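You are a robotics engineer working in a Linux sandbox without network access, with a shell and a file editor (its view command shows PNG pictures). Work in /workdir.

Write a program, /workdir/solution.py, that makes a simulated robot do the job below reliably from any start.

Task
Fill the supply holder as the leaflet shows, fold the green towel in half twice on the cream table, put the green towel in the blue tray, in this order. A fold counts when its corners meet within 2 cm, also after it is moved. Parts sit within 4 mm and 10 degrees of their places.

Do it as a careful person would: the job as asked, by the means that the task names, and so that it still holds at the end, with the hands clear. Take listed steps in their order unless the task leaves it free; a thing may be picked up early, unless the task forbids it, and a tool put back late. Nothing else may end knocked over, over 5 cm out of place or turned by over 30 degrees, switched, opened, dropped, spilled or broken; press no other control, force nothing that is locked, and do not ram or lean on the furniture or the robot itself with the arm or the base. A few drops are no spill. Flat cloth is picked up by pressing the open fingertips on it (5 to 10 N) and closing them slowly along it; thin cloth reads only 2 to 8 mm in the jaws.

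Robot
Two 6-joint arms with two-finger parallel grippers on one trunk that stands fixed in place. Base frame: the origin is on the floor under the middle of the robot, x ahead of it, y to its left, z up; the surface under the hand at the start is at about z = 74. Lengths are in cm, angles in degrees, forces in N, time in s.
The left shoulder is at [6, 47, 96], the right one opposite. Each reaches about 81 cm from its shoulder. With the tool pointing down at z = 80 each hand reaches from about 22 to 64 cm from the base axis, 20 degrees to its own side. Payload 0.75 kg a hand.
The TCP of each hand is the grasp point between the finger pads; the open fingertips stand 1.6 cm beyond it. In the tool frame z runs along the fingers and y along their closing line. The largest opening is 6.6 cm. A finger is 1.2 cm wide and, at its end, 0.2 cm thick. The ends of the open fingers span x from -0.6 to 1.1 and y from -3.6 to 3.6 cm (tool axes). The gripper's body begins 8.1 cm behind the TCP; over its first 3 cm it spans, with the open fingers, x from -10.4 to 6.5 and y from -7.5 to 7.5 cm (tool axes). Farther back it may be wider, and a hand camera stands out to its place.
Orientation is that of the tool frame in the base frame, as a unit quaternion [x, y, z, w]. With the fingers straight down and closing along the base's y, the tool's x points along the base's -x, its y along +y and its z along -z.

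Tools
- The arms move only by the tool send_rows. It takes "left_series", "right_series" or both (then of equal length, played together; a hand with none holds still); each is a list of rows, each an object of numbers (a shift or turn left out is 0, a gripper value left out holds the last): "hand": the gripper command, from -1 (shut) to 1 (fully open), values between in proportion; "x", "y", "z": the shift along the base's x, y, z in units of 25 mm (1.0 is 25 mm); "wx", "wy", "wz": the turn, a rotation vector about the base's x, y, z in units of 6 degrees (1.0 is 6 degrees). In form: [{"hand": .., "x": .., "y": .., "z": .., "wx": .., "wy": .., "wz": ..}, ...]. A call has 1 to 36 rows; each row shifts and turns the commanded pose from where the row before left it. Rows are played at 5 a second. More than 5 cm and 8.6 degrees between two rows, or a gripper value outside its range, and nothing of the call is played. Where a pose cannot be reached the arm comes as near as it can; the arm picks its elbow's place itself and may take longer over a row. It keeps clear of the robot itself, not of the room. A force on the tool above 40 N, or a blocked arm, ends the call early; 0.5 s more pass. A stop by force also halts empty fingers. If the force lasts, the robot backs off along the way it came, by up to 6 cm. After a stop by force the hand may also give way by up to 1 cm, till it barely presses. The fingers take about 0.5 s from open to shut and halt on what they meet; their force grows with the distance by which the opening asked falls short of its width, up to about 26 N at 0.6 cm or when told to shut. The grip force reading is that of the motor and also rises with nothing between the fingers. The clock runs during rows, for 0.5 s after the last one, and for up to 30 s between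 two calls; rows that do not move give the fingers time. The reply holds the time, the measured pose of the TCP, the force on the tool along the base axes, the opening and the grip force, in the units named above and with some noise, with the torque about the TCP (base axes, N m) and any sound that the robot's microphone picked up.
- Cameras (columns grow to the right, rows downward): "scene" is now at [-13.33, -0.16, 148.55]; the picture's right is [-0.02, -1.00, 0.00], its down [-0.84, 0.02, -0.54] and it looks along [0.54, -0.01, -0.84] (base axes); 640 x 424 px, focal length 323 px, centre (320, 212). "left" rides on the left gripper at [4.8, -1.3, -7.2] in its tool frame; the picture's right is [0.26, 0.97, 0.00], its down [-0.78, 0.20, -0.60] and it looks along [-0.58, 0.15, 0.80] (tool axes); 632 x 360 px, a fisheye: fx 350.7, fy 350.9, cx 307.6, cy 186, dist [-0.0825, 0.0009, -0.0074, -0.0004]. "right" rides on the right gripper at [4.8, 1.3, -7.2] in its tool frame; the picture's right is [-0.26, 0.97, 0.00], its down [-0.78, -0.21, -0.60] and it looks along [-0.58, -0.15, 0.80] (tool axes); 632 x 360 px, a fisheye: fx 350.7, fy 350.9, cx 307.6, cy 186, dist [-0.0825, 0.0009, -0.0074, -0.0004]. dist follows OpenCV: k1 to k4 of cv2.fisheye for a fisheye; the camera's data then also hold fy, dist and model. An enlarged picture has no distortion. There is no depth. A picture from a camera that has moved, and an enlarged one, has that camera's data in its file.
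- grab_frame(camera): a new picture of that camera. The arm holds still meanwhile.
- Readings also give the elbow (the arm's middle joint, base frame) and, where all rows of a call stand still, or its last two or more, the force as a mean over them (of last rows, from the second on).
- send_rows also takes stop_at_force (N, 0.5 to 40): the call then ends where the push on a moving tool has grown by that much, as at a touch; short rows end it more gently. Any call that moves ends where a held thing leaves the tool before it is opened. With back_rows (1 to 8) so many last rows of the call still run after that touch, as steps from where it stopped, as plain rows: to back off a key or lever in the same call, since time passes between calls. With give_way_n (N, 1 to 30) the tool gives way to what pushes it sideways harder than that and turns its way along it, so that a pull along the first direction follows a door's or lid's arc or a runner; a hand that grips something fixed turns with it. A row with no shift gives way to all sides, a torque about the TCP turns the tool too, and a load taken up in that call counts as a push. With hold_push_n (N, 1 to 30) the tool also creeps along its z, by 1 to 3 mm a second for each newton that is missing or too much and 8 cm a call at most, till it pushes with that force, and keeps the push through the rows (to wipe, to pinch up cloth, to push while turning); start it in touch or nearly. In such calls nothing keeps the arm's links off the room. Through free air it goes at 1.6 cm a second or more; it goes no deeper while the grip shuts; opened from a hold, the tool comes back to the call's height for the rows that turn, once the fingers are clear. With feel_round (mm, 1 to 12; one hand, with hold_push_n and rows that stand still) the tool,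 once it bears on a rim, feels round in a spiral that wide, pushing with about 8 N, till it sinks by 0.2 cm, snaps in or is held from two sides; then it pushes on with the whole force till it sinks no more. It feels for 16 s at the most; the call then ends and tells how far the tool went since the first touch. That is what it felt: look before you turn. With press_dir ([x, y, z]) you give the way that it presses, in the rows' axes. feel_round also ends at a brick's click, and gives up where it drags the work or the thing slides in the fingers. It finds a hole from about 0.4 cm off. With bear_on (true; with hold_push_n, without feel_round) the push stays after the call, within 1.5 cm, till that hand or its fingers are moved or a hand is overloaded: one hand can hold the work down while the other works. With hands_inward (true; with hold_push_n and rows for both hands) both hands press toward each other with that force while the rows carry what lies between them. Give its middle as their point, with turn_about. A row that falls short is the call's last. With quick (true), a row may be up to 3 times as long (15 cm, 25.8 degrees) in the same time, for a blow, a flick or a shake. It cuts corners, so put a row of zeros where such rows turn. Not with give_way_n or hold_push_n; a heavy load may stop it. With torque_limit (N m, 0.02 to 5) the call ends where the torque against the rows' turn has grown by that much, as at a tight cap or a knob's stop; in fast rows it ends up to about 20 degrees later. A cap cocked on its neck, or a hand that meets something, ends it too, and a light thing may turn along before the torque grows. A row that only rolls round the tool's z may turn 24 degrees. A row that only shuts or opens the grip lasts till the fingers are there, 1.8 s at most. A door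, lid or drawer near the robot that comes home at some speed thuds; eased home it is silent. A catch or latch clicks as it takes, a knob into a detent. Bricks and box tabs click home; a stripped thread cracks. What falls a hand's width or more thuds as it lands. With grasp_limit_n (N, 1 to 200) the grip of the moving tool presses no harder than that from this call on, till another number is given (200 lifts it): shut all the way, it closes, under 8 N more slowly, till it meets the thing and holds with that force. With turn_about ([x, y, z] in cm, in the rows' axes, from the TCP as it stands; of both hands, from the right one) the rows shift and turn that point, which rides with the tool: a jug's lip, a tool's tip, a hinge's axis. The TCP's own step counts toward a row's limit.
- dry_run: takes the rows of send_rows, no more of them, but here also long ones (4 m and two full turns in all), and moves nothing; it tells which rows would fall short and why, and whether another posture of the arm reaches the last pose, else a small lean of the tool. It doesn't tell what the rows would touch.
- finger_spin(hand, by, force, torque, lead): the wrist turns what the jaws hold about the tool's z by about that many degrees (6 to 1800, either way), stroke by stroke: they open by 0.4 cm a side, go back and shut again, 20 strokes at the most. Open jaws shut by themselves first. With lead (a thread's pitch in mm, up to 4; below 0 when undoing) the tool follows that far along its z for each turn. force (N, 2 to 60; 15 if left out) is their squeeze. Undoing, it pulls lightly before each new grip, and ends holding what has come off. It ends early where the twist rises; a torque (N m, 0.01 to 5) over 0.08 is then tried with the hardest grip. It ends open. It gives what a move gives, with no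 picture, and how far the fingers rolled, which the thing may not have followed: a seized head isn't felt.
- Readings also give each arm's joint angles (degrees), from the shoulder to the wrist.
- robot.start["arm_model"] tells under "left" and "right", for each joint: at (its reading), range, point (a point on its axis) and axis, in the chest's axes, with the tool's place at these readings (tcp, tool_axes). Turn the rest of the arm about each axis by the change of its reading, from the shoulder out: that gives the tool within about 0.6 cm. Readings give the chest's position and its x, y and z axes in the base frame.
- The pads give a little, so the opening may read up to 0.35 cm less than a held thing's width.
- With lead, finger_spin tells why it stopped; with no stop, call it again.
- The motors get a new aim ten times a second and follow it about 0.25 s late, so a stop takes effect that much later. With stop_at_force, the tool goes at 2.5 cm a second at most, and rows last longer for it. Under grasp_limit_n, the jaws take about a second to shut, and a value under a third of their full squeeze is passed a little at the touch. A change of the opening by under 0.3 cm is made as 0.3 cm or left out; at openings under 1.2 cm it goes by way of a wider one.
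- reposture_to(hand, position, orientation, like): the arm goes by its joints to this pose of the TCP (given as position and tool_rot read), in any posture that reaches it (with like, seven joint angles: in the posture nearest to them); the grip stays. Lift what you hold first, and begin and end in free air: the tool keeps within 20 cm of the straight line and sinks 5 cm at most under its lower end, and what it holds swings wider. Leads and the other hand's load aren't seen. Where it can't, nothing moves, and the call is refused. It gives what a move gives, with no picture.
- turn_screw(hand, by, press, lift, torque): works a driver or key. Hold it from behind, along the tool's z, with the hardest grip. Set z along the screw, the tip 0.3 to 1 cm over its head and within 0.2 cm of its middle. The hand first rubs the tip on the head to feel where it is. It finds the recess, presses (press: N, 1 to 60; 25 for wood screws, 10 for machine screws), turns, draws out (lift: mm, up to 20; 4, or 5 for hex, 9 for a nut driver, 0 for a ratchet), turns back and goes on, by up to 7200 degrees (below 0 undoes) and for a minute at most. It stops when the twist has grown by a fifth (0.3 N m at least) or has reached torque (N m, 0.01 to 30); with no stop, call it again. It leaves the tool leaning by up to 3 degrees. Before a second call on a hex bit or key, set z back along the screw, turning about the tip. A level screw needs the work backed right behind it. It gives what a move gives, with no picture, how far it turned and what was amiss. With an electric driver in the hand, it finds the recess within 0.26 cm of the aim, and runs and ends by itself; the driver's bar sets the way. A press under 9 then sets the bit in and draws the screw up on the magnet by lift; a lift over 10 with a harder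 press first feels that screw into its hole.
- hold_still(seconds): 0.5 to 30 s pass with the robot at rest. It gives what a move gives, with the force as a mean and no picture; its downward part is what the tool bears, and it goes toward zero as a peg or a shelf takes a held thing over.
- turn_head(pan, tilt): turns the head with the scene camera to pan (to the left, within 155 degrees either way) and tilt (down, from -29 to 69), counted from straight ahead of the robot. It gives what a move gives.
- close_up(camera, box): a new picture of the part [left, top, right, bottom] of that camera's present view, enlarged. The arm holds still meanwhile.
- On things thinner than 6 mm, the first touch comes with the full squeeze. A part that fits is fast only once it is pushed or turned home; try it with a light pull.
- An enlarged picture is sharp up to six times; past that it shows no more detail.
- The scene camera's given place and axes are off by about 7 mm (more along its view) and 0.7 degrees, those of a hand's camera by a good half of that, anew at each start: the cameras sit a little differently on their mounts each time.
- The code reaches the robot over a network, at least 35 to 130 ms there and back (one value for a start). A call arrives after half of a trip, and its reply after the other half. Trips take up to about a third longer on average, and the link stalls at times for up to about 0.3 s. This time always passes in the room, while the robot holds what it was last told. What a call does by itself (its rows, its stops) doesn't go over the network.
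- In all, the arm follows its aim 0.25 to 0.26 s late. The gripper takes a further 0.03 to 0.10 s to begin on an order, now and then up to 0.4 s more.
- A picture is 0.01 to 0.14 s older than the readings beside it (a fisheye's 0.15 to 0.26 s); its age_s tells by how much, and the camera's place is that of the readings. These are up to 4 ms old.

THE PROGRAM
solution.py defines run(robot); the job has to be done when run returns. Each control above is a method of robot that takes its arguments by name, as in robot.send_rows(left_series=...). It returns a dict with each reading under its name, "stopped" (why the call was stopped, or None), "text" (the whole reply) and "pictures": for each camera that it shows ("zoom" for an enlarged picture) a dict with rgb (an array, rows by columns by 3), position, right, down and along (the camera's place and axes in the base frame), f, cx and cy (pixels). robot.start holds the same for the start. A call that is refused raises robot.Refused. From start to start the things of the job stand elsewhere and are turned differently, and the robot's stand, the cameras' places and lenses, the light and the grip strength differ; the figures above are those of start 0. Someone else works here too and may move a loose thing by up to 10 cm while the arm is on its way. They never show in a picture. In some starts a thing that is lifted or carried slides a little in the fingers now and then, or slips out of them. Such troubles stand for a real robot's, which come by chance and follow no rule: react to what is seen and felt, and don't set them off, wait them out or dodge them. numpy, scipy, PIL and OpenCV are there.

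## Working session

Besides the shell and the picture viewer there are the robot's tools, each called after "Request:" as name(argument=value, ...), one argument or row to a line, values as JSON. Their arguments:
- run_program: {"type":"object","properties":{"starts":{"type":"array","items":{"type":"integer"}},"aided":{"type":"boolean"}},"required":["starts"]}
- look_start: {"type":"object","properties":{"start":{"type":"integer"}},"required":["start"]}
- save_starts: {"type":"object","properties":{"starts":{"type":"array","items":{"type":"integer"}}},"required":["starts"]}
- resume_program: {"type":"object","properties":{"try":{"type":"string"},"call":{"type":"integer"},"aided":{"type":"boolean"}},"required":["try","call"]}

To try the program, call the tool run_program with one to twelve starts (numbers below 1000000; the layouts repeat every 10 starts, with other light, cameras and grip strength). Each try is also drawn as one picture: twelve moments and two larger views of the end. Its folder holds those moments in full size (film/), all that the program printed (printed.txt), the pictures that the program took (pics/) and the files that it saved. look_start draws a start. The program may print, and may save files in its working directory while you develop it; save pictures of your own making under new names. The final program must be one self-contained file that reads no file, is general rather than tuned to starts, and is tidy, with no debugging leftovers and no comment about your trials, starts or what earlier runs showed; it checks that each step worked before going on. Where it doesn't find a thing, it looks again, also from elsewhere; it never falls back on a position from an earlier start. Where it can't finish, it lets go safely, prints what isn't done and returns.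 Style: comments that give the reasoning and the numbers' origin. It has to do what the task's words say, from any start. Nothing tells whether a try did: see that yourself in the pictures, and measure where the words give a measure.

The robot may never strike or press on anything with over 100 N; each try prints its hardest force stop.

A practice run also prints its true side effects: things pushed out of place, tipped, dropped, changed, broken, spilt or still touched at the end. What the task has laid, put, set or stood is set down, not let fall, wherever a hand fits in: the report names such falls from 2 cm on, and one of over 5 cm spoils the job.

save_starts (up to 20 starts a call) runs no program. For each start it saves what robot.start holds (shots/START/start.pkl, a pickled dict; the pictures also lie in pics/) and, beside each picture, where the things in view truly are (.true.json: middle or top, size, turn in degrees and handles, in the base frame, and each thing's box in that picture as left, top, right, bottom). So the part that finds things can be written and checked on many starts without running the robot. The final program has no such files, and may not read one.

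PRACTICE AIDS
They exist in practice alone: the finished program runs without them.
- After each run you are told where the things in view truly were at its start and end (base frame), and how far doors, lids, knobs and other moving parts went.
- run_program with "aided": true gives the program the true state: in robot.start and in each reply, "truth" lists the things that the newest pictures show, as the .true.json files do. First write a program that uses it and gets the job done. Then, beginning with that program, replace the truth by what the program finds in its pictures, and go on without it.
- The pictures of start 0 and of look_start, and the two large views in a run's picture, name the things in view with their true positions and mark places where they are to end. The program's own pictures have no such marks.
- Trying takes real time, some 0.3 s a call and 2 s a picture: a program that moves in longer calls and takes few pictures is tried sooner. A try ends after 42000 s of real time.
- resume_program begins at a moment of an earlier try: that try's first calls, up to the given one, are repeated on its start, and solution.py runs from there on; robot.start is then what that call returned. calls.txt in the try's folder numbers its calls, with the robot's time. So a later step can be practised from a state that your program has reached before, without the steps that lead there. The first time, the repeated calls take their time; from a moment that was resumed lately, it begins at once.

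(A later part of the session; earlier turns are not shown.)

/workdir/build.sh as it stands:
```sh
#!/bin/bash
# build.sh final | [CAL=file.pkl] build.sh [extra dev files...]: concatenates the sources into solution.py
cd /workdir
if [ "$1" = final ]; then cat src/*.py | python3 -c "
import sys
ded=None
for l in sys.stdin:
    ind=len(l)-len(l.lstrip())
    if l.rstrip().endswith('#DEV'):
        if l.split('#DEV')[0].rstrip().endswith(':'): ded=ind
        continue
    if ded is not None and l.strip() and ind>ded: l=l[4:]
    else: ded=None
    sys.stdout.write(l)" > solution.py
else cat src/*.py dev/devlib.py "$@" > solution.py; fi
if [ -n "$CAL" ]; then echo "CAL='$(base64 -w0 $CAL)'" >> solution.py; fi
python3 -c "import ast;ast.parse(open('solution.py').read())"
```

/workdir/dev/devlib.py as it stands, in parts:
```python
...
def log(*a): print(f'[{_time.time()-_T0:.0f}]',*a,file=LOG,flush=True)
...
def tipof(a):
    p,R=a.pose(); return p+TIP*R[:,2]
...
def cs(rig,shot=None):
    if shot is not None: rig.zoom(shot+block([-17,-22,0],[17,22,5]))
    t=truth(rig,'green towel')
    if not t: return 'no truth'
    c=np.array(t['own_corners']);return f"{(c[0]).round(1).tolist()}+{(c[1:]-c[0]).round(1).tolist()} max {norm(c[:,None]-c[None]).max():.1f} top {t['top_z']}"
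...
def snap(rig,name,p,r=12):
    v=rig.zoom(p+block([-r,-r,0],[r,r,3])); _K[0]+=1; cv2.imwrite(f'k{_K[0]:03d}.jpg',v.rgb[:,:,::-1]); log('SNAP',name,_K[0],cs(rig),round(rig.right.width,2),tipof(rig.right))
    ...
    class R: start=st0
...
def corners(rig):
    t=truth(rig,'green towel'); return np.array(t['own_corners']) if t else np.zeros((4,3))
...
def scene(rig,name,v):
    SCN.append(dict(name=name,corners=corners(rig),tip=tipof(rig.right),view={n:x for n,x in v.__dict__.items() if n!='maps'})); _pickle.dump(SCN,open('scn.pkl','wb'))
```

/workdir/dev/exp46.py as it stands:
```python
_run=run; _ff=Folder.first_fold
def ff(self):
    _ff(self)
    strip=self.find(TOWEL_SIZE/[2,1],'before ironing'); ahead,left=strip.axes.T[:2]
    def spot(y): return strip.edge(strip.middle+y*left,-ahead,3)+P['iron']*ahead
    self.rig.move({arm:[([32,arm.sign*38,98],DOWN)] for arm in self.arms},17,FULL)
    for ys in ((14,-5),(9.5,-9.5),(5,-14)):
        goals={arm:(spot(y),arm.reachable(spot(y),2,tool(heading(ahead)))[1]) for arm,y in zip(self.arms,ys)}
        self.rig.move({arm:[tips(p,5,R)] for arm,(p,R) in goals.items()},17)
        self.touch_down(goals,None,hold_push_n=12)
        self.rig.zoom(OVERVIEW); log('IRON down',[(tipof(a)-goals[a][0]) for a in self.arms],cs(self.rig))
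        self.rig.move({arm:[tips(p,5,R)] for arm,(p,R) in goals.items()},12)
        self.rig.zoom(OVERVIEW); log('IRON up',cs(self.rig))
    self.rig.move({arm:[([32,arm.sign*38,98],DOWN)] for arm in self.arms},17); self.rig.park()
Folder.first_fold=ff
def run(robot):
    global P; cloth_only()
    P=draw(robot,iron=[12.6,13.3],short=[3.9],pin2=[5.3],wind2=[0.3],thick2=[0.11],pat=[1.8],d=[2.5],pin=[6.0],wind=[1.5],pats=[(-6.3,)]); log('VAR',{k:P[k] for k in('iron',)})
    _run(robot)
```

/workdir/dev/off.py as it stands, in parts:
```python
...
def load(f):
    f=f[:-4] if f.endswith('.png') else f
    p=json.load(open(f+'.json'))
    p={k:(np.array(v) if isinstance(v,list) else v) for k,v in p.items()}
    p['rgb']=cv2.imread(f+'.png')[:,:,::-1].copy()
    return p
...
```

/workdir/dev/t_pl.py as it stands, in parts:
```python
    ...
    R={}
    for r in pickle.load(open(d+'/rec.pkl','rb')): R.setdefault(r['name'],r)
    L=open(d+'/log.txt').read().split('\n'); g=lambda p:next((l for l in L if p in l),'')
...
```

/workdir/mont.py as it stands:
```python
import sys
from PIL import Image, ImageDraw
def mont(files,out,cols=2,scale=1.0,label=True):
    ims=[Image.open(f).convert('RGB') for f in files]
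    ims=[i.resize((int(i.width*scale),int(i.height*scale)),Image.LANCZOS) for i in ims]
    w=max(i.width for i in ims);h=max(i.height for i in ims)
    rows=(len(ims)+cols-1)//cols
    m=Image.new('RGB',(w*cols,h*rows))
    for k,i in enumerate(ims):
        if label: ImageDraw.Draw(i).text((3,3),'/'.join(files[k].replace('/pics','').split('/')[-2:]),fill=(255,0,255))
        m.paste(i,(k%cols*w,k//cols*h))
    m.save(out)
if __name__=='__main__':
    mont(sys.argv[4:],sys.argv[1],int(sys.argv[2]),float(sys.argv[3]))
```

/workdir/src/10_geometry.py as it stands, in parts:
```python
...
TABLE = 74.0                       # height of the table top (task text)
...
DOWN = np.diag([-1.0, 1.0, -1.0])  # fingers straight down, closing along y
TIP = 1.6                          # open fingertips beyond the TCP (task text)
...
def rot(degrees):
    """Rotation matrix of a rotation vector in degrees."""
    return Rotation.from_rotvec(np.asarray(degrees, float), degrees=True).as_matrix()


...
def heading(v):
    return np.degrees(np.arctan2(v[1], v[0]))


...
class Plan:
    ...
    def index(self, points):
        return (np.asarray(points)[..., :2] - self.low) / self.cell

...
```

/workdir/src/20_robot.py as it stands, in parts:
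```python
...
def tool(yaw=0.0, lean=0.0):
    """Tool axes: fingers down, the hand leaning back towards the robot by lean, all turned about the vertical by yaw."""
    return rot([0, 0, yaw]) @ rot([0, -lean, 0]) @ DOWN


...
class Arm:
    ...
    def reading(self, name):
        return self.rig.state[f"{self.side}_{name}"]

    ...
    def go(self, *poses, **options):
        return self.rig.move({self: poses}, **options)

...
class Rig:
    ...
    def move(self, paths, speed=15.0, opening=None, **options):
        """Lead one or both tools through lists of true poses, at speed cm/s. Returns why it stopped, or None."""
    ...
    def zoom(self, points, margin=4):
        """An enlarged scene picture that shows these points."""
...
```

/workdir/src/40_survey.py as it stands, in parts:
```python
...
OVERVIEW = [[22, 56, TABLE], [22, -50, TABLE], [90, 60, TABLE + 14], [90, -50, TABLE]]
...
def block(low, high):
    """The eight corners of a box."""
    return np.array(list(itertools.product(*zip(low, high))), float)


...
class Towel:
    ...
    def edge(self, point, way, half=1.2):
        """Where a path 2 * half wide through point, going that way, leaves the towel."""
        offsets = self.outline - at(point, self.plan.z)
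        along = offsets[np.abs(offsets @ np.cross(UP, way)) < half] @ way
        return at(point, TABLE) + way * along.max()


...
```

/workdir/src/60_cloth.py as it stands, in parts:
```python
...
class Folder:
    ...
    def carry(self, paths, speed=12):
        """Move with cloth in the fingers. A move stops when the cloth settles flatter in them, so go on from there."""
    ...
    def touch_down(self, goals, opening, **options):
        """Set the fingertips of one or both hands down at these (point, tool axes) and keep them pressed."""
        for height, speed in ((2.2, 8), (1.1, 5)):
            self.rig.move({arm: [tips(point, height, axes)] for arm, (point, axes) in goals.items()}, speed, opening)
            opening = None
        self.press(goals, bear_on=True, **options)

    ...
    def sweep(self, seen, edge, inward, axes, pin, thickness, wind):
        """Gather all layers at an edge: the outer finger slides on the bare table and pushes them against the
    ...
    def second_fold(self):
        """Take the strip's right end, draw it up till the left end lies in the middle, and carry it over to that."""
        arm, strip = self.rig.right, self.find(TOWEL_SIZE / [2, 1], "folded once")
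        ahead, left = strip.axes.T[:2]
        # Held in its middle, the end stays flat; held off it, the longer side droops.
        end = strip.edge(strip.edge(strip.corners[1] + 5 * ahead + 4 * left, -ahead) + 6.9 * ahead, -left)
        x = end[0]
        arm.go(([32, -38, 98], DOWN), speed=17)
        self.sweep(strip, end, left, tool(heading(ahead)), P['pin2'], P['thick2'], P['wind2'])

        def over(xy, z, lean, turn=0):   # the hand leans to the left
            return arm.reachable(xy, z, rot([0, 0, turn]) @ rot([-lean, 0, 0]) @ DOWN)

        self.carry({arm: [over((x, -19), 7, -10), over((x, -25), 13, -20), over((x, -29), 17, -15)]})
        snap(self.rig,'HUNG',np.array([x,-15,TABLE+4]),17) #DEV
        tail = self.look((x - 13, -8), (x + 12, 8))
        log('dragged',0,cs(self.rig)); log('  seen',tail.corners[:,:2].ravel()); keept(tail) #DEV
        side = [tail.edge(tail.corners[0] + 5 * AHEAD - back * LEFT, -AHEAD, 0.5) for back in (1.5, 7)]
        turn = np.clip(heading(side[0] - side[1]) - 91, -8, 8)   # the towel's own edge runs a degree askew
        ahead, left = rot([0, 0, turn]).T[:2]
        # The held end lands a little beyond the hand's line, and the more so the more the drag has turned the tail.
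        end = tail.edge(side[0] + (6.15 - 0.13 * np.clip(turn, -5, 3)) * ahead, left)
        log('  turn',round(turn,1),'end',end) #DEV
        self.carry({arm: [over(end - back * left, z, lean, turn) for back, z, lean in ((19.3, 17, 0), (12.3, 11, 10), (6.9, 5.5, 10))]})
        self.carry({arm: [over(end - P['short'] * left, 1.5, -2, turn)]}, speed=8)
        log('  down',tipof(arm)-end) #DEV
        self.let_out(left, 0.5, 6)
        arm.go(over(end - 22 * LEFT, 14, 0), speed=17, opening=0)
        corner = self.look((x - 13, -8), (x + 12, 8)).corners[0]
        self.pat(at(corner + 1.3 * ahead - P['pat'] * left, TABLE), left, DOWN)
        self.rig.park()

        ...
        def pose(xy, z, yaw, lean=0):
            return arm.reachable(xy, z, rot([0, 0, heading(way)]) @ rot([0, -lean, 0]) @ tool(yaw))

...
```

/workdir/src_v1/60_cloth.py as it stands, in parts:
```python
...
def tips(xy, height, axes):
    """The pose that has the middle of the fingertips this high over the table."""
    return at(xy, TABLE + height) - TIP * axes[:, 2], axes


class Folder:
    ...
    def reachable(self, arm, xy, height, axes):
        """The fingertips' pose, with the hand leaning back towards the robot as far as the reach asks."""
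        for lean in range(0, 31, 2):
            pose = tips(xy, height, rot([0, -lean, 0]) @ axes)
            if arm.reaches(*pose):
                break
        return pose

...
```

```bash
cd /workdir; python3 - <<'E'
s=open('src/60_cloth.py').read()
old=s[s.index("        arm.go(([32, -38, 98], DOWN), speed=17)\n        self.sweep(strip"):s.index("        snap(self.rig,'HUNG'")]
new='''        guide, leaning = self.rig.left, rot([-20, 0, 0]) @ DOWN
        spot = strip.edge(strip.edge(strip.corners[0] + 5 * ahead - 4 * left, -ahead) + P['gx'] * ahead, left) - 4 * left
        self.rig.move({arm: [([32, -38, 98], DOWN)], guide: [([32, 38, 98], DOWN)]}, 17)
        self.sweep(strip, end, left, tool(heading(ahead)), P['pin2'], P['thick2'], P['wind2'])

        def over(xy, z, lean, turn=0):   # the hand leans to the left
            return arm.reachable(xy, z, rot([0, 0, turn]) @ rot([-lean, 0, 0]) @ DOWN)

        guide.go(tips(spot, 12, leaning), tips(spot, 5, leaning), speed=17, opening=0)
        self.touch_down({guide: (spot, leaning)}, None, hold_push_n=6)
        height, x = (guide.pose()[0] + TIP * leaning[:, 2])[2] - TABLE, (spot[0] - P['gx'] + 6.9 + x) / 2 + P['xs']
        log('  guide',tipof(guide)-spot,guide.reading('force')) #DEV
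        length = spot[1] - end[1] - P['pin2']
        path = ((12.5, 7, 1.5 + P['slack'], -10), (3.5, 13, 3.8 + P['slack'], -20), (-4, 17, 5.6 + P['slack'], -15))
        self.carry({arm: [over((x, y - length + less), z, lean) for y, z, less, lean in path],
                    guide: [tips((x - 6.9 + P['gx'], y), height, leaning) for y, *_ in path]}, speed=9)
        log('  guided',tipof(guide),guide.reading('force')) #DEV
        snap(self.rig,'GUIDED',np.array([x,-15,TABLE+4]),17) #DEV
        guide.go(tips((x, -4), 5, leaning), tips((x - 3, 10), 14, leaning), ([32, 38, 98], DOWN), speed=17)
'''
s=s.replace(old,new)
s=s.replace("        log('  down',tipof(arm)-end) #DEV\n","        log('  down',tipof(arm)-end); scene(self.rig,'down',self.rig.zoom(end+block([-9,-14,0],[10,4,3]))) #DEV\n")
open('src/60_cloth.py','w').write(s)
s=open('dev/exp46.py').read()
s=s.replace("iron=[12.6,13.3]","iron=[13.2],gx=[6.0],xs=[0.],slack=[1.0,2.5]").replace("('iron',)","('slack',)").replace("        self.rig.zoom(OVERVIEW); log('IRON down',[(tipof(a)-goals[a][0]) for a in self.arms],cs(self.rig))\n","").replace("        self.rig.zoom(OVERVIEW); log('IRON up',cs(self.rig))\n","").replace("d=[2.5]","d=[2.8]")
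open('dev/exp46.py','w').write(s)
E
./build.sh dev/exp46.py && python3 dev/mock.py
```

```text
All done.
mock ok, calls 125
```

Request:
run_program(
  starts=[311,313,314,319,310,302,307,235],
  aided=true,
)

```text
start 311: the program ran to its end; ended at 217 s after 168 calls; force stops 0; side effects: none; picture: runs/077_start311/film.png
truly, at the start (base frame, cm): green wire spool middle [42.2, 47.9, 75.5], turned -106.0 degrees; red wire spool middle [43.5, 39.5, 75.5], turned 169.0 degrees; black wire spool middle [41.1, 29.8, 75.5], turned 156.0 degrees; glue bottle middle [32.7, 34.9, 77.9], turned -107.0 degrees; blue fuse jar middle [29.2, 43.0, 76.1], turned 176.0 degrees; yellow grease pot middle [32.2, 53.2, 75.6], turned 138.0 degrees; green towel middle [50.4, 0.6, 74.1], its own corners [[35.0, 20.6, 74.1], [37.2, -19.4, 74.1], [64.9, -19.0, 74.1], [62.7, 21.1, 74.1]], 100% lying open; cream table top [60.0, 1.5, 74.0], turned -90.0 degrees; towel tray top [45.0, -33.0, 74.4], turned -90.0 degrees; blue tray middle [45.0, -33.0, 75.7], turned -90.0 degrees; leaflet middle [76.0, 32.2, 87.3], turned -95.0 degrees
truly, at the end (base frame, cm): green wire spool middle [42.2, 47.9, 75.5], turned -106.0 degrees; red wire spool middle [43.5, 39.5, 75.5], turned 169.0 degrees; black wire spool middle [41.1, 29.8, 75.5], turned 156.0 degrees; glue bottle middle [32.7, 34.9, 77.9], turned -107.0 degrees; blue fuse jar middle [29.2, 43.0, 76.1], turned 176.0 degrees; yellow grease pot middle [32.2, 53.2, 75.6], turned 138.0 degrees; green towel middle [44.9, -32.5, 74.9], its own corners [[35.8, -39.8, 74.5], [35.9, -39.2, 75.7], [36.0, -38.7, 76.3], [37.7, -40.2, 74.5]], 27% lying open; cream table top [60.0, 1.5, 74.0], turned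 -90.0 degrees; towel tray top [45.0, -33.0, 74.4], turned -90.0 degrees; blue tray middle [45.0, -33.0, 75.7], turned -90.0 degrees
All done.

start 313: the program ran to its end; ended at 221 s after 168 calls; force stops 0; side effects: none; picture: runs/077_start313/film.png
truly, at the start (base frame, cm): green wire spool middle [32.6, 54.3, 75.5], turned -175.0 degrees; red wire spool middle [37.7, 35.2, 75.5], turned -91.0 degrees; black wire spool middle [39.2, 27.8, 75.5], turned 89.0 degrees; glue bottle middle [47.2, 51.1, 77.9], turned -42.0 degrees; blue fuse jar middle [44.4, 42.1, 76.1], turned -132.0 degrees; yellow grease pot middle [30.3, 42.2, 75.6], turned -99.0 degrees; green towel middle [46.2, -1.3, 74.1], its own corners [[30.3, 18.3, 74.1], [33.5, -21.7, 74.1], [61.2, -20.5, 74.1], [58.0, 19.5, 74.1]], 100% lying open; cream table top [60.0, 1.5, 74.0], turned -90.0 degrees; towel tray top [45.0, -33.0, 74.4], turned -90.0 degrees; blue tray middle [45.0, -33.0, 75.7], turned -90.0 degrees
truly, at the end (base frame, cm): green wire spool middle [32.6, 54.3, 75.5], turned -175.0 degrees; red wire spool middle [37.7, 35.2, 75.5], turned -91.0 degrees; black wire spool middle [39.2, 27.8, 75.5], turned 89.0 degrees; glue bottle middle [47.2, 51.1, 77.9], turned -42.0 degrees; blue fuse jar middle [44.4, 42.1, 76.1], turned -132.0 degrees; yellow grease pot middle [30.3, 42.2, 75.6], turned -99.0 degrees; green towel middle [45.7, -32.6, 74.8], its own corners [[36.8, -40.8, 74.5], [37.1, -40.1, 74.7], [37.0, -39.4, 75.2], [38.4, -40.0, 74.5]], 27% lying open; cream table top [60.0, 1.5, 74.0], turned -90.0 degrees; towel tray top [45.0, -33.0, 74.4], turned -90.0 degrees; blue tray middle [45.0, -33.0, 75.7], turned -90.0 degrees
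All done.

start 314: the program ran to its end; ended at 209 s after 169 calls; force stops 0; side effects: none; picture: runs/077_start314/film.png
truly, at the start (base frame, cm): green wire spool middle [44.1, 29.9, 75.5], turned 84.0 degrees; red wire spool middle [34.8, 27.6, 75.5], turned 148.0 degrees; black wire spool middle [34.0, 43.8, 75.5], turned 72.0 degrees; glue bottle middle [42.9, 53.7, 77.9], turned -149.0 degrees; blue fuse jar middle [55.1, 51.4, 76.1], turned 86.0 degrees; yellow grease pot middle [30.4, 36.1, 75.6], turned 148.0 degrees; green towel middle [47.6, -1.1, 74.1], its own corners [[31.8, 18.6, 74.1], [34.8, -21.4, 74.1], [62.5, -20.4, 74.1], [59.5, 19.6, 74.1]], 100% lying open; cream table top [60.0, 1.5, 74.0], turned -90.0 degrees; towel tray top [45.0, -33.0, 74.4], turned -90.0 degrees; blue tray middle [45.0, -33.0, 75.7], turned -90.0 degrees
truly, at the end (base frame, cm): green wire spool middle [44.1, 29.9, 75.5], turned 84.0 degrees; red wire spool middle [34.8, 27.6, 75.5], turned 148.0 degrees; black wire spool middle [34.0, 43.8, 75.5], turned 72.0 degrees; glue bottle middle [42.9, 53.7, 77.9], turned -149.0 degrees; blue fuse jar middle [55.1, 51.4, 76.1], turned 86.0 degrees; yellow grease pot middle [30.4, 36.1, 75.6], turned 148.0 degrees; green towel middle [45.4, -33.2, 74.9], its own corners [[36.1, -40.4, 75.6], [36.2, -39.9, 75.8], [36.1, -39.3, 76.1], [38.2, -40.0, 74.5]], 26% lying open; cream table top [60.0, 1.5, 74.0], turned -90.0 degrees; towel tray top [45.0, -33.0, 74.4], turned -90.0 degrees; blue tray middle [45.0, -33.0, 75.7], turned -90.0 degrees
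All done.

start 319: the program ran to its end; ended at 222 s after 168 calls; force stops 0; side effects: none; picture: runs/077_start319/film.png
truly, at the start (base frame, cm): green wire spool middle [34.6, 45.2, 75.5], turned -155.0 degrees; red wire spool middle [45.6, 41.2, 75.5], turned 103.0 degrees; black wire spool middle [43.0, 30.3, 75.5], turned 171.0 degrees; glue bottle middle [30.0, 38.4, 77.9], turned 22.0 degrees; blue fuse jar middle [39.7, 55.8, 76.1], turned 141.0 degrees; yellow grease pot middle [34.4, 28.7, 75.6], turned -28.0 degrees; green towel middle [44.9, -0.4, 74.1], its own corners [[27.9, 18.3, 74.1], [33.4, -21.4, 74.1], [60.9, -18.7, 74.1], [55.5, 21.0, 74.1]], 100% lying open; cream table top [60.0, 1.5, 74.0], turned -90.0 degrees; towel tray top [45.0, -33.0, 74.4], turned -90.0 degrees; blue tray middle [45.0, -33.0, 75.7], turned -90.0 degrees
truly, at the end (base frame, cm): green wire spool middle [34.6, 45.2, 75.5], turned -155.0 degrees; red wire spool middle [45.6, 41.2, 75.5], turned 103.0 degrees; black wire spool middle [43.0, 30.3, 75.5], turned 171.0 degrees; glue bottle middle [30.0, 38.4, 77.9], turned 22.0 degrees; blue fuse jar middle [39.7, 55.8, 76.1], turned 141.0 degrees; yellow grease pot middle [34.4, 28.7, 75.6], turned -28.0 degrees; green towel middle [45.8, -32.4, 74.9], its own corners [[36.6, -40.1, 74.5], [36.8, -39.6, 74.7], [36.8, -38.9, 75.4], [38.2, -39.7, 74.5]], 27% lying open; cream table top [60.0, 1.5, 74.0], turned -90.0 degrees; towel tray top [45.0, -33.0, 74.4], turned -90.0 degrees; blue tray middle [45.0, -33.0, 75.7], turned -90.0 degrees
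All done.

start 310: the program ran to its end; ended at 207 s after 168 calls; force stops 0; side effects: none; picture: runs/077_start310/film.png
truly, at the start (base frame, cm): green wire spool middle [43.4, 43.2, 75.5], turned -92.0 degrees; red wire spool middle [40.3, 54.5, 75.5], turned -176.0 degrees; black wire spool middle [36.3, 27.5, 75.5], turned -26.0 degrees; glue bottle middle [49.8, 50.3, 77.9], turned -51.0 degrees; blue fuse jar middle [36.3, 34.7, 76.1], turned -118.0 degrees; yellow grease pot middle [34.6, 42.6, 75.6], turned 12.0 degrees; green towel middle [42.1, 2.2, 74.1], its own corners [[26.1, 21.8, 74.1], [29.5, -18.2, 74.1], [57.2, -16.9, 74.1], [53.8, 23.1, 74.1]], 100% lying open; cream table top [60.0, 1.5, 74.0], turned -90.0 degrees; towel tray top [45.0, -33.0, 74.4], turned -90.0 degrees; blue tray middle [45.0, -33.0, 75.7], turned -90.0 degrees
truly, at the end (base frame, cm): green wire spool middle [43.4, 43.2, 75.5], turned -92.0 degrees; red wire spool middle [40.3, 54.5, 75.5], turned -176.0 degrees; black wire spool middle [36.3, 27.5, 75.5], turned -26.0 degrees; glue bottle middle [49.8, 50.3, 77.9], turned -51.0 degrees; blue fuse jar middle [36.3, 34.7, 76.1], turned -118.0 degrees; yellow grease pot middle [34.6, 42.6, 75.6], turned 12.0 degrees; green towel middle [45.8, -32.7, 74.9], its own corners [[37.0, -40.8, 74.5], [37.2, -40.1, 74.7], [36.9, -38.9, 75.0], [38.7, -40.0, 74.5]], 27% lying open; cream table top [60.0, 1.5, 74.0], turned -90.0 degrees; towel tray top [45.0, -33.0, 74.4], turned -90.0 degrees; blue tray middle [45.0, -33.0, 75.7], turned -90.0 degrees
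All done.

start 302: the program ran to its end; ended at 216 s after 169 calls; force stops 0; side effects: none; picture: runs/077_start302/film.png
truly, at the start (base frame, cm): green wire spool middle [55.9, 51.4, 75.5], turned 69.0 degrees; red wire spool middle [49.5, 28.3, 75.5], turned -66.0 degrees; black wire spool middle [38.4, 42.5, 75.5], turned -151.0 degrees; glue bottle middle [38.4, 33.8, 77.9], turned 66.0 degrees; blue fuse jar middle [33.7, 53.8, 76.1], turned 80.0 degrees; yellow grease pot middle [43.2, 53.1, 75.6], turned -28.0 degrees; green towel middle [51.9, 0.5, 74.1], its own corners [[34.6, 18.9, 74.1], [40.8, -20.7, 74.1], [68.3, -17.5, 74.1], [62.1, 22.1, 74.1]], 100% lying open; cream table top [65.0, 1.5, 74.0], turned -90.0 degrees; towel tray top [50.0, -33.0, 74.4], turned -90.0 degrees; blue tray middle [50.0, -33.0, 75.7], turned -90.0 degrees
truly, at the end (base frame, cm): green wire spool middle [55.9, 51.4, 75.5], turned 69.0 degrees; red wire spool middle [49.5, 28.3, 75.5], turned -66.0 degrees; black wire spool middle [38.4, 42.5, 75.5], turned -151.0 degrees; glue bottle middle [38.4, 33.8, 77.9], turned 66.0 degrees; blue fuse jar middle [33.7, 53.8, 76.1], turned 80.0 degrees; yellow grease pot middle [43.2, 53.1, 75.6], turned -28.0 degrees; green towel middle [50.3, -33.2, 75.0], its own corners [[44.3, -40.3, 74.5], [41.4, -40.0, 74.5], [41.3, -39.4, 74.7], [45.8, -38.4, 74.5]], 27% lying open; cream table top [65.0, 1.5, 74.0], turned -90.0 degrees; towel tray top [50.0, -33.0, 74.4], turned -90.0 degrees; blue tray middle [50.0, -33.0, 75.7], turned -90.0 degrees
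All done.

start 307: the program ran to its end; ended at 224 s after 190 calls; force stops 0; side effects: none; picture: runs/077_start307/film.png
truly, at the start (base frame, cm): green wire spool middle [46.6, 47.4, 75.5], turned 171.0 degrees; red wire spool middle [42.5, 29.0, 75.5], turned -100.0 degrees; black wire spool middle [51.5, 30.7, 75.5], turned -166.0 degrees; glue bottle middle [49.1, 37.0, 77.9], turned -175.0 degrees; blue fuse jar middle [42.7, 37.4, 76.1], turned 32.0 degrees; yellow grease pot middle [62.8, 51.9, 75.6], turned 32.0 degrees; green towel middle [52.9, -1.1, 74.1], its own corners [[37.3, 18.7, 74.1], [40.0, -21.3, 74.1], [67.6, -20.5, 74.1], [65.0, 19.5, 74.1]], 100% lying open; cream table top [70.0, 1.5, 74.0], turned -90.0 degrees; towel tray top [55.0, -33.0, 74.4], turned -90.0 degrees
truly, at the end (base frame, cm): green wire spool middle [46.6, 47.4, 75.5], turned 171.0 degrees; red wire spool middle [42.5, 29.0, 75.5], turned -100.0 degrees; black wire spool middle [51.5, 30.7, 75.5], turned -166.0 degrees; glue bottle middle [49.1, 37.0, 77.9], turned -175.0 degrees; blue fuse jar middle [42.7, 37.4, 76.1], turned 32.0 degrees; yellow grease pot middle [62.8, 51.9, 75.6], turned 32.0 degrees; green towel middle [56.0, -32.7, 74.9], its own corners [[46.8, -40.1, 74.5], [47.0, -39.6, 74.7], [47.0, -39.1, 75.4], [48.4, -39.9, 74.5]], 27% lying open; cream table top [70.0, 1.5, 74.0], turned -90.0 degrees; towel tray top [55.0, -33.0, 74.4], turned -90.0 degrees
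All done.

start 235: the program ran to its end; ended at 224 s after 169 calls; force stops 0; side effects: none; picture: runs/077_start235/film.png
truly, at the start (base frame, cm): green wire spool middle [48.8, 53.8, 75.5], turned -96.0 degrees; red wire spool middle [43.6, 30.4, 75.5], turned 112.0 degrees; black wire spool middle [36.6, 29.2, 75.5], turned -179.0 degrees; glue bottle middle [39.0, 47.2, 77.9], turned -130.0 degrees; blue fuse jar middle [27.7, 30.0, 76.1], turned -71.0 degrees; yellow grease pot middle [38.2, 39.0, 75.6], turned 31.0 degrees; green towel middle [50.7, 0.0, 74.1], its own corners [[35.8, 20.4, 74.1], [37.0, -19.7, 74.1], [64.7, -19.9, 74.1], [63.5, 20.2, 74.1]], 100% lying open; cream table top [60.0, 1.5, 74.0], turned -90.0 degrees; towel tray top [45.0, -33.0, 74.4], turned -90.0 degrees; blue tray middle [45.0, -33.0, 75.7], turned -90.0 degrees; leaflet middle [80.8, 35.4, 87.3], turned -95.0 degrees
truly, at the end (base frame, cm): green wire spool middle [48.8, 53.8, 75.5], turned -96.0 degrees; red wire spool middle [43.6, 30.4, 75.5], turned 112.0 degrees; black wire spool middle [36.6, 29.2, 75.5], turned -179.0 degrees; glue bottle middle [39.0, 47.2, 77.9], turned -130.0 degrees; blue fuse jar middle [27.7, 30.0, 76.1], turned -71.0 degrees; yellow grease pot middle [38.2, 39.0, 75.6], turned 31.0 degrees; green towel middle [45.9, -33.0, 74.9], its own corners [[37.0, -40.3, 74.5], [37.0, -40.0, 74.7], [36.9, -39.2, 74.8], [38.1, -39.5, 74.5]], 27% lying open; cream table top [60.0, 1.5, 74.0], turned -90.0 degrees; towel tray top [45.0, -33.0, 74.4], turned -90.0 degrees; blue tray middle [45.0, -33.0, 75.7], turned -90.0 degrees
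All done.
```

```bash
cd /workdir; cat > dev/t3.py <<'E'
import glob,re,sys
# one line per run: strip | tail | pack | end
for n in sys.argv[1:]:
  for d in sorted(glob.glob(f'runs/{n}_*')):
    try: L=open(d+'/log.txt').read().split('\n')
    except: continue
    g=lambda p,k=0:([l for l in L if p in l] or [''])[k]
    def C(l):
        m=re.search(r'\+(\[\[.*\]\]) max (\S+) top (\S+)',l); return (eval(m.group(1)),m.group(2),m.group(3)) if m else None
    f=lambda c:' '.join('%4.1f'%v for v in c)
    out=[d[5:8],d[-3:],re.sub(r".*VAR |[{}' ]",'',g('VAR'))]
    s=C(g('SEEN folded once',-1))
    if s: out.append('dxR %4.1f L %s'%(s[0][1][0]-s[0][0][0],f(s[0][2][:2])))
    s=C(g('dragged'))
    if s: out.append('tail %s turn %4s'%(f(s[0][2][:2]),g('  turn').split()[2]))
    s=C(g('SEEN folded twice',-1))
    if s: out.append('| %s, %s, %s =%s'%(f(s[0][0][:2]),f(s[0][1]),f(s[0][2][:2]),s[1]))
    s=C(g('SNAP END',-1))
    if s: out.append('| %s, %s, %s =%s'%(f(s[0][0]),f(s[0][1]),f(s[0][2][:2]),s[1]))
    out+=[re.sub(r'.*(SETBACK|TROUBLE)',r'\1',l)[:60] for l in L if 'SETBACK' in l or 'TROUBLE' in l]
    print(' '.join(out))
E
python3 dev/t3.py 077; grep -h "guide" runs/077_*/log.txt | cut -c1-100; python3 dev/t_pl.py 077; python3 mont.py /tmp/h.jpg 4 0.6 runs/077_*/k004.jpg
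```

```text
077 235 slack:2.5 dxR  0.3 L  0.2 -1.5 tail  0.4 -1.2 turn -4.1 |  0.3 -0.5,  0.3 -0.9  1.1,  0.3 -1.4 =1.5 |  0.0  0.3  0.2, -0.1  1.1  0.3,  1.1  0.8 =1.4
077 302 slack:2.5 dxR  0.4 L -0.7 -1.7 tail -0.6 -1.8 turn -8.0 |  0.2 -0.3,  0.2 -0.8  1.2, -0.7 -1.8 =1.9 | -2.9  0.3  0.0, -3.0  0.9  0.2,  1.5  1.9 =4.7
077 307 slack:2.5 dxR  0.4 L  0.0 -1.6 tail  0.0 -1.4 turn -8.0 |  0.4 -0.7,  0.6 -1.1  1.0,  0.1 -1.4 =1.6 |  0.2  0.5  0.2,  0.2  1.0  0.9,  1.6  0.2 =1.8
077 310 slack:2.5 dxR  0.7 L  0.0 -1.7 tail  0.1 -1.5 turn -5.2 |  0.7 -0.6,  1.1 -1.0  1.2,  0.1 -1.6 =1.9 |  0.2  0.7  0.2, -0.1  1.9  0.5,  1.7  0.8 =2.2
077 311 slack:1.0 dxR  0.7 L  0.1 -1.5 tail  0.2 -1.4 turn -5.2 |  0.7 -1.0,  1.1 -1.3  0.9,  0.1 -1.4 =1.9 |  0.1  0.6  1.2,  0.2  1.1  1.8,  1.9 -0.4 =2.9
077 313 slack:2.5 dxR  0.4 L  0.3 -1.4 tail  0.4 -1.2 turn -5.2 |  0.8 -0.8,  0.9 -1.2  1.0,  0.4 -1.4 =1.8 |  0.3  0.7  0.2,  0.2  1.4  0.7,  1.6  0.8 =1.8
077 314 slack:1.0 dxR  0.4 L  0.2 -1.6 tail  0.3 -1.5 turn -7.2 |  0.0 -1.1,  0.2 -1.4  1.0,  0.1 -1.5 =1.7 |  0.1  0.5  0.2,  0.0  1.1  0.5,  2.1  0.4 =2.7
077 319 slack:1.0 dxR  0.4 L  0.2 -1.5 tail  0.3 -1.3 turn -7.2 |  0.3 -0.8,  0.6 -1.2  1.2,  0.3 -1.4 =1.8 |  0.2  0.5  0.2,  0.2  1.2  0.9,  1.6  0.4 =1.8
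[873]   guide [ 0.12 -0.22  0.38] [-3.5, 3.4, 11.3]
[933]   guided [39.56 -3.86 74.62] [-3.0, 7.2, 7.6]
[758]   guide [ 0.33 -0.44  0.38] [-5.9, 3.7, 9.7]
[808]   guided [40.46 -3.59 74.46] [-4.6, 9.1, 11.1]
[772]   guide [ 0.39 -0.42  0.42] [-4.5, 2.4, 9.1]
[819]   guided [45.1  -3.53 74.52] [-5.0, 7.2, 9.1]
[718]   guide [ 0.14 -0.2   0.44] [-4.2, 3.7, 11.7]
[752]   guided [40.04 -3.87 74.64] [-3.9, 6.6, 7.6]
[701]   guide [ 0.23 -0.26  0.39] [-3.8, 3.5, 11.0]
[739]   guided [39.82 -3.73 74.49] [-3.8, 7.5, 8.3]
[967]   guide [ 0.12 -0.35  0.42] [-4.0, 3.3, 10.0]
[1027]   guided [39.32 -3.55 74.48] [-3.8, 6.7, 8.2]
[739]   guide [-0.05 -0.32  0.4 ] [-2.5, 2.3, 12.4]
[773]   guided [39.21 -3.81 74.48] [-4.2, 6.1, 7.8]
[773]   guide [-0.04 -0.22  0.44] [-3.7, 2.4, 10.0]
[820]   guided [39.6  -3.66 74.48] [-3.8, 6.0, 5.2]
077 235 [ 3.90 -4.10 -0.56  0.40  0.21 -0.10 -0.90 -0.70  5.85 -2.30  3.40  3.00] | x [-0.37  0.10  0.79  0.60  0.30  0.30  0.30]
077 302 [ 3.90 -8.00 -0.64  0.70  0.60 -0.20 -1.05 -0.70  6.13 -2.00  3.60  3.10] | x [-0.62  0.10  0.99  0.60  0.20  0.20 -0.70]
077 307 [ 3.90 -8.00 -1.80 -0.50  0.09 -0.10 -1.92 -0.70  5.64 -2.70  3.20  2.80] | x [-0.50  0.00  0.55  0.30  0.40  0.60  0.10]
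077 310 [ 3.90 -5.20 -1.82 -0.50  0.29  0.10 -1.08 -0.60  5.71 -2.90  3.30  2.90] | x [-0.34  0.00  0.79  0.50  0.70  1.10  0.10]
077 311 [ 3.90 -5.20 -1.88 -0.90  0.45  0.70 -0.88 -0.20  5.90 -3.20  2.90  2.60] | x [-0.19  0.40  0.92  0.80  0.70  1.10  0.10]
077 313 [ 3.90 -5.20 -1.55 -0.40  0.27  0.30 -0.82 -0.60  5.51 -2.90  3.10  2.70] | x [-0.36  0.00  0.80  0.60  0.80  0.90  0.40]
077 314 [ 3.90 -7.20 -2.83 -1.60  0.27  0.10 -0.77 -0.50  6.39 -2.50  2.80  2.50] | x [-0.65  0.10  1.03  0.80  0.00  0.20  0.10]
077 319 [ 3.90 -7.20 -1.52 -0.10  0.36  0.10 -0.86  0.10  6.01 -2.90  3.10  2.70] | x [-0.58  0.00  0.98  0.80  0.30  0.60  0.30]
short turn end-c0 seen-c0 tipErr tailFollow innerMove C0move pin C1pinned C1+short C2+short
[ 3.90 -6.26 -1.57 -0.36  0.32  0.11 -1.03 -0.49  5.89 -2.67  3.17  2.79]
[ 0.00  1.41  0.68  0.67  0.15  0.27  0.35  0.27  0.27  0.36  0.24  0.19]
[ 0.00 -0.04  0.86  0.91  0.24 -0.69 -0.26 -0.51 -0.21  0.64  1.00  0.99]
```

View /tmp/h.jpg

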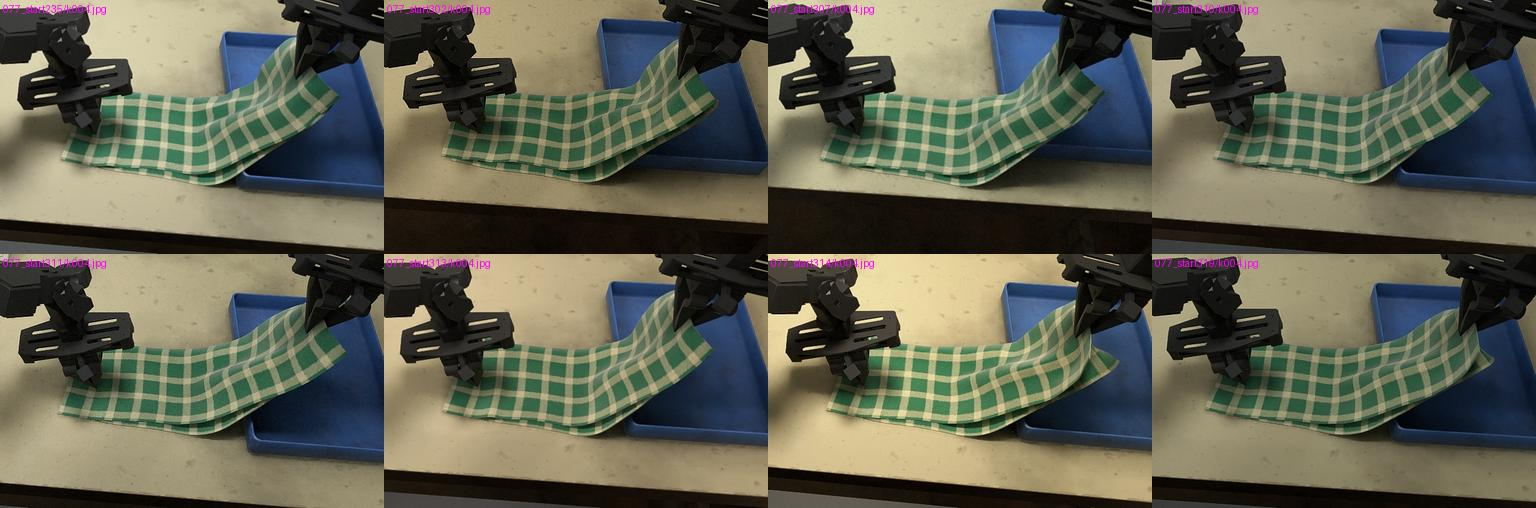

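```bash
cd /workdir; python3 - <<'E'
import pickle,cv2,numpy as np,glob
rows=[]
for s in (235,311,314,302,310):
    d=f'runs/077_start{s}'; R=pickle.load(open(d+'/rec.pkl','rb')); ims=[]
    for i in (7,9,10,11):
        r=R[i]; im=r['view']['rgb'][:,60:540,::-1].copy(); im=np.uint8(255*(im/255.)**0.7); cv2.putText(im,f"{s} {r['name']} {r['width']:.2f}",(120,20),0,.7,(255,0,255),2); ims.append(cv2.resize(im,(400,300),interpolation=cv2.INTER_AREA))
    e=cv2.imread(sorted(glob.glob(d+'/k*.jpg'))[-1]); h,w=e.shape[:2]; e=e[h//5:,w//8:w*7//8]; ims.append(cv2.resize(e,(400,300),interpolation=cv2.INTER_AREA))
    rows.append(np.hstack(ims))
cv2.imwrite('/tmp/g.jpg',np.vstack(rows))
E
for s in 235 311 314 302 310; do echo $s; sed -n '/SEEN folded twice/,$p' runs/077_start$s/log.txt | grep "SW\|REC" | sed -E 's/^\[[0-9]+\] +//; s/, /,/g' | cut -c1-120; done
```

```text
235
SW level w 6.5 tilt 3.3 in 5.74 out -0.75 F -1.5 15.0 T -0.18
REC level 6 6.5 [34.2,-0.3,74.1]+[[0.3,-0.4,0.3],[0.3,-0.9,1.4],[0.3,-1.3,0.0]] max 1.7 top 76.3
SW end w 0.72 tilt 7.2 in 5.87 out 5.15 F 7.8 16.2 T -0.05
REC shut 7 0.72 [33.8,-5.5,74.6]+[[0.4,0.0,0.2],[0.4,0.3,4.5],[0.3,-0.2,-0.4]] max 4.9 top 79.1
REC hung 8 0.62 [33.8,-10.9,96.0]+[[0.4,0.1,0.2],[0.6,-0.9,4.6],[0.4,0.0,-0.7]] max 5.4 top 100.6
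REC pinned 9 0.56 [35.6,-39.5,75.3]+[[-0.2,0.3,0.2],[-0.2,0.8,4.3],[-0.1,0.4,-0.8]] max 5.1 top 79.6
REC opened 10 6.42 [39.3,-40.5,74.6]+[[-0.4,0.3,0.3],[-1.3,1.0,1.6],[0.2,1.2,0.1]] max 2.3 top 76.6
REC lifted 11 6.43 [38.0,-40.4,74.5]+[[-0.1,0.3,0.2],[-0.9,1.2,1.4],[0.9,1.0,0.0]] max 2.3 top 76.6
REC pat 12 0.0 [37.2,-40.3,74.6]+[[0.0,0.3,0.2],[-0.1,1.2,0.3],[1.0,1.0,-0.2]] max 1.4 top 76.5
REC patted 13 0.0 [37.0,-40.3,74.5]+[[0.0,0.3,0.2],[-0.1,1.1,0.3],[1.1,0.8,0.0]] max 1.4 top 76.5
311
SW level w 6.46 tilt 4.0 in 5.92 out -0.52 F -1.0 16.9 T 0.15
REC level 6 6.46 [36.3,2.5,74.1]+[[0.7,-1.0,0.5],[1.1,-1.4,1.3],[0.1,-1.4,0.0]] max 2.2 top 76.0
SW end w 0.75 tilt 8.3 in 6.21 out 5.47 F 9.5 17.2 T -0.09
REC shut 7 0.75 [35.9,-2.0,75.0]+[[0.5,-1.0,3.6],[0.4,-1.6,3.6],[0.4,-0.2,-0.8]] max 4.6 top 78.8
REC hung 8 0.44 [35.8,-8.7,94.5]+[[1.2,-0.7,3.5],[1.1,-1.1,3.4],[0.5,0.1,-0.7]] max 4.3 top 98.0
REC pinned 9 0.44 [34.8,-39.6,75.7]+[[0.9,1.0,3.5],[1.3,1.3,3.3],[-0.3,0.6,-0.9]] max 4.6 top 79.3
REC opened 10 6.38 [38.3,-40.5,74.9]+[[-0.7,1.0,2.1],[-0.6,1.5,2.4],[0.4,0.4,-0.4]] max 3.2 top 77.3
REC lifted 11 6.41 [37.7,-40.5,75.0]+[[-0.4,1.2,2.1],[-0.3,1.7,2.6],[0.7,0.3,-0.5]] max 3.5 top 77.6
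REC pat 12 0.0 [36.2,-39.7,74.5]+[[-0.1,0.9,0.6],[0.1,1.1,0.7],[1.7,-0.4,0.0]] max 2.3 top 76.5
REC patted 13 0.0 [35.8,-39.8,74.5]+[[0.1,0.6,1.2],[0.2,1.1,1.8],[1.9,-0.4,0.0]] max 2.9 top 76.6
314
SW level w 6.37 tilt 4.0 in 5.86 out -0.5 F -2.8 17.3 T 0.22
REC level 6 6.37 [34.6,2.6,74.1]+[[0.1,-1.3,0.5],[0.3,-1.4,1.3],[0.2,-1.6,0.0]] max 1.9 top 76.2
SW end w 0.88 tilt 7.8 in 6.2 out 5.33 F 8.0 16.7 T -0.13
REC shut 7 0.88 [34.0,-3.0,74.6]+[[0.3,0.7,3.9],[0.2,-0.8,4.6],[0.1,-0.3,-0.5]] max 5.1 top 79.2
REC hung 8 0.49 [34.4,-9.4,94.5]+[[0.2,0.4,3.8],[0.4,-0.8,4.2],[0.0,-0.3,-0.7]] max 4.9 top 98.7
REC pinned 9 0.49 [35.6,-39.3,75.5]+[[0.2,0.0,3.9],[0.8,0.3,4.1],[0.3,0.1,-0.9]] max 5.0 top 79.6
REC opened 10 6.35 [38.6,-40.2,75.1]+[[-0.7,0.2,1.8],[-0.6,0.9,2.7],[0.2,0.6,-0.6]] max 3.4 top 77.8
REC lifted 11 6.39 [38.5,-40.3,75.1]+[[-0.8,0.3,1.9],[-0.7,1.1,2.7],[0.1,0.7,-0.6]] max 3.4 top 77.8
REC pat 12 0.0 [36.5,-40.4,74.5]+[[-0.2,0.7,0.7],[0.0,1.2,1.2],[1.8,0.7,0.0]] max 2.2 top 76.8
REC patted 13 0.0 [36.1,-40.4,75.6]+[[0.1,0.5,0.2],[0.0,1.1,0.5],[2.1,0.4,-1.1]] max 2.7 top 76.8
302
SW level w 6.44 tilt 3.9 in 5.93 out -0.49 F -6.4 15.9 T 0.35
REC level 6 6.44 [37.6,0.6,74.1]+[[0.2,-0.2,0.2],[0.1,-0.7,1.2],[-0.8,-1.7,0.0]] max 1.9 top 76.0
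SW end w 0.78 tilt 7.8 in 5.96 out 5.18 F 10.0 16.3 T -0.07
REC shut 7 0.78 [37.4,-4.6,74.7]+[[0.0,-0.1,0.2],[-0.1,0.0,1.4],[-0.5,0.5,-0.5]] max 2.0 top 78.3
REC hung 8 0.47 [37.3,-9.8,96.0]+[[0.0,0.0,0.4],[0.0,0.0,1.7],[0.5,2.4,-0.2]] max 3.1 top 99.8
REC pinned 9 0.43 [39.4,-38.6,75.0]+[[0.3,-0.1,0.7],[0.8,-0.4,1.8],[2.1,0.6,-0.6]] max 2.9 top 78.8
REC opened 10 6.4 [44.2,-40.6,74.9]+[[-0.2,0.3,0.7],[-0.5,0.9,0.7],[3.4,2.9,-0.5]] max 4.6 top 77.0
REC lifted 11 6.44 [43.6,-40.5,74.5]+[[-0.3,0.3,0.5],[-0.6,1.0,0.7],[3.3,2.5,0.0]] max 4.2 top 77.0
REC pat 12 0.0 [44.4,-40.3,74.5]+[[-3.0,0.3,0.0],[-3.1,0.9,0.2],[1.7,2.1,0.0]] max 5.0 top 77.0
REC patted 13 0.0 [44.3,-40.3,74.5]+[[-2.9,0.3,0.0],[-3.0,0.9,0.2],[1.5,1.9,0.0]] max 4.7 top 77.0
310
SW level w 6.43 tilt 3.7 in 5.87 out -0.54 F -3.3 16.9 T 0.2
REC level 6 6.43 [34.5,0.9,74.1]+[[0.6,-0.7,0.2],[1.1,-1.1,1.2],[0.1,-1.6,0.0]] max 2.0 top 76.0
SW end w 1.15 tilt 7.9 in 6.48 out 5.34 F 7.6 16.8 T -0.04
REC shut 7 1.15 [33.9,-4.8,74.2]+[[0.7,0.0,0.2],[0.9,-0.2,4.9],[0.2,-0.1,-0.1]] max 5.0 top 79.1
REC hung 8 0.64 [34.0,-11.2,93.9]+[[0.8,0.1,0.0],[1.2,-0.7,4.7],[0.2,-0.1,-0.3]] max 5.1 top 98.6
REC pinned 9 0.54 [35.6,-39.6,74.9]+[[-0.1,0.7,0.2],[0.8,1.1,4.8],[0.1,0.3,-0.3]] max 5.2 top 79.7
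REC opened 10 6.4 [37.7,-40.7,74.5]+[[0.1,0.6,0.3],[-0.2,1.7,1.5],[1.6,0.9,0.0]] max 2.5 top 76.7
REC lifted 11 6.43 [37.2,-40.7,74.5]+[[0.1,0.6,0.2],[-0.2,1.8,0.9],[1.7,0.8,0.0]] max 2.3 top 76.7
REC pat 12 0.0 [37.2,-40.7,74.5]+[[0.2,0.6,0.2],[-0.1,1.8,0.4],[1.7,0.8,-0.1]] max 2.1 top 76.7
REC patted 13 0.0 [37.0,-40.8,74.5]+[[0.2,0.7,0.2],[-0.1,1.9,0.5],[1.7,0.8,0.0]] max 2.2 top 76.7
```

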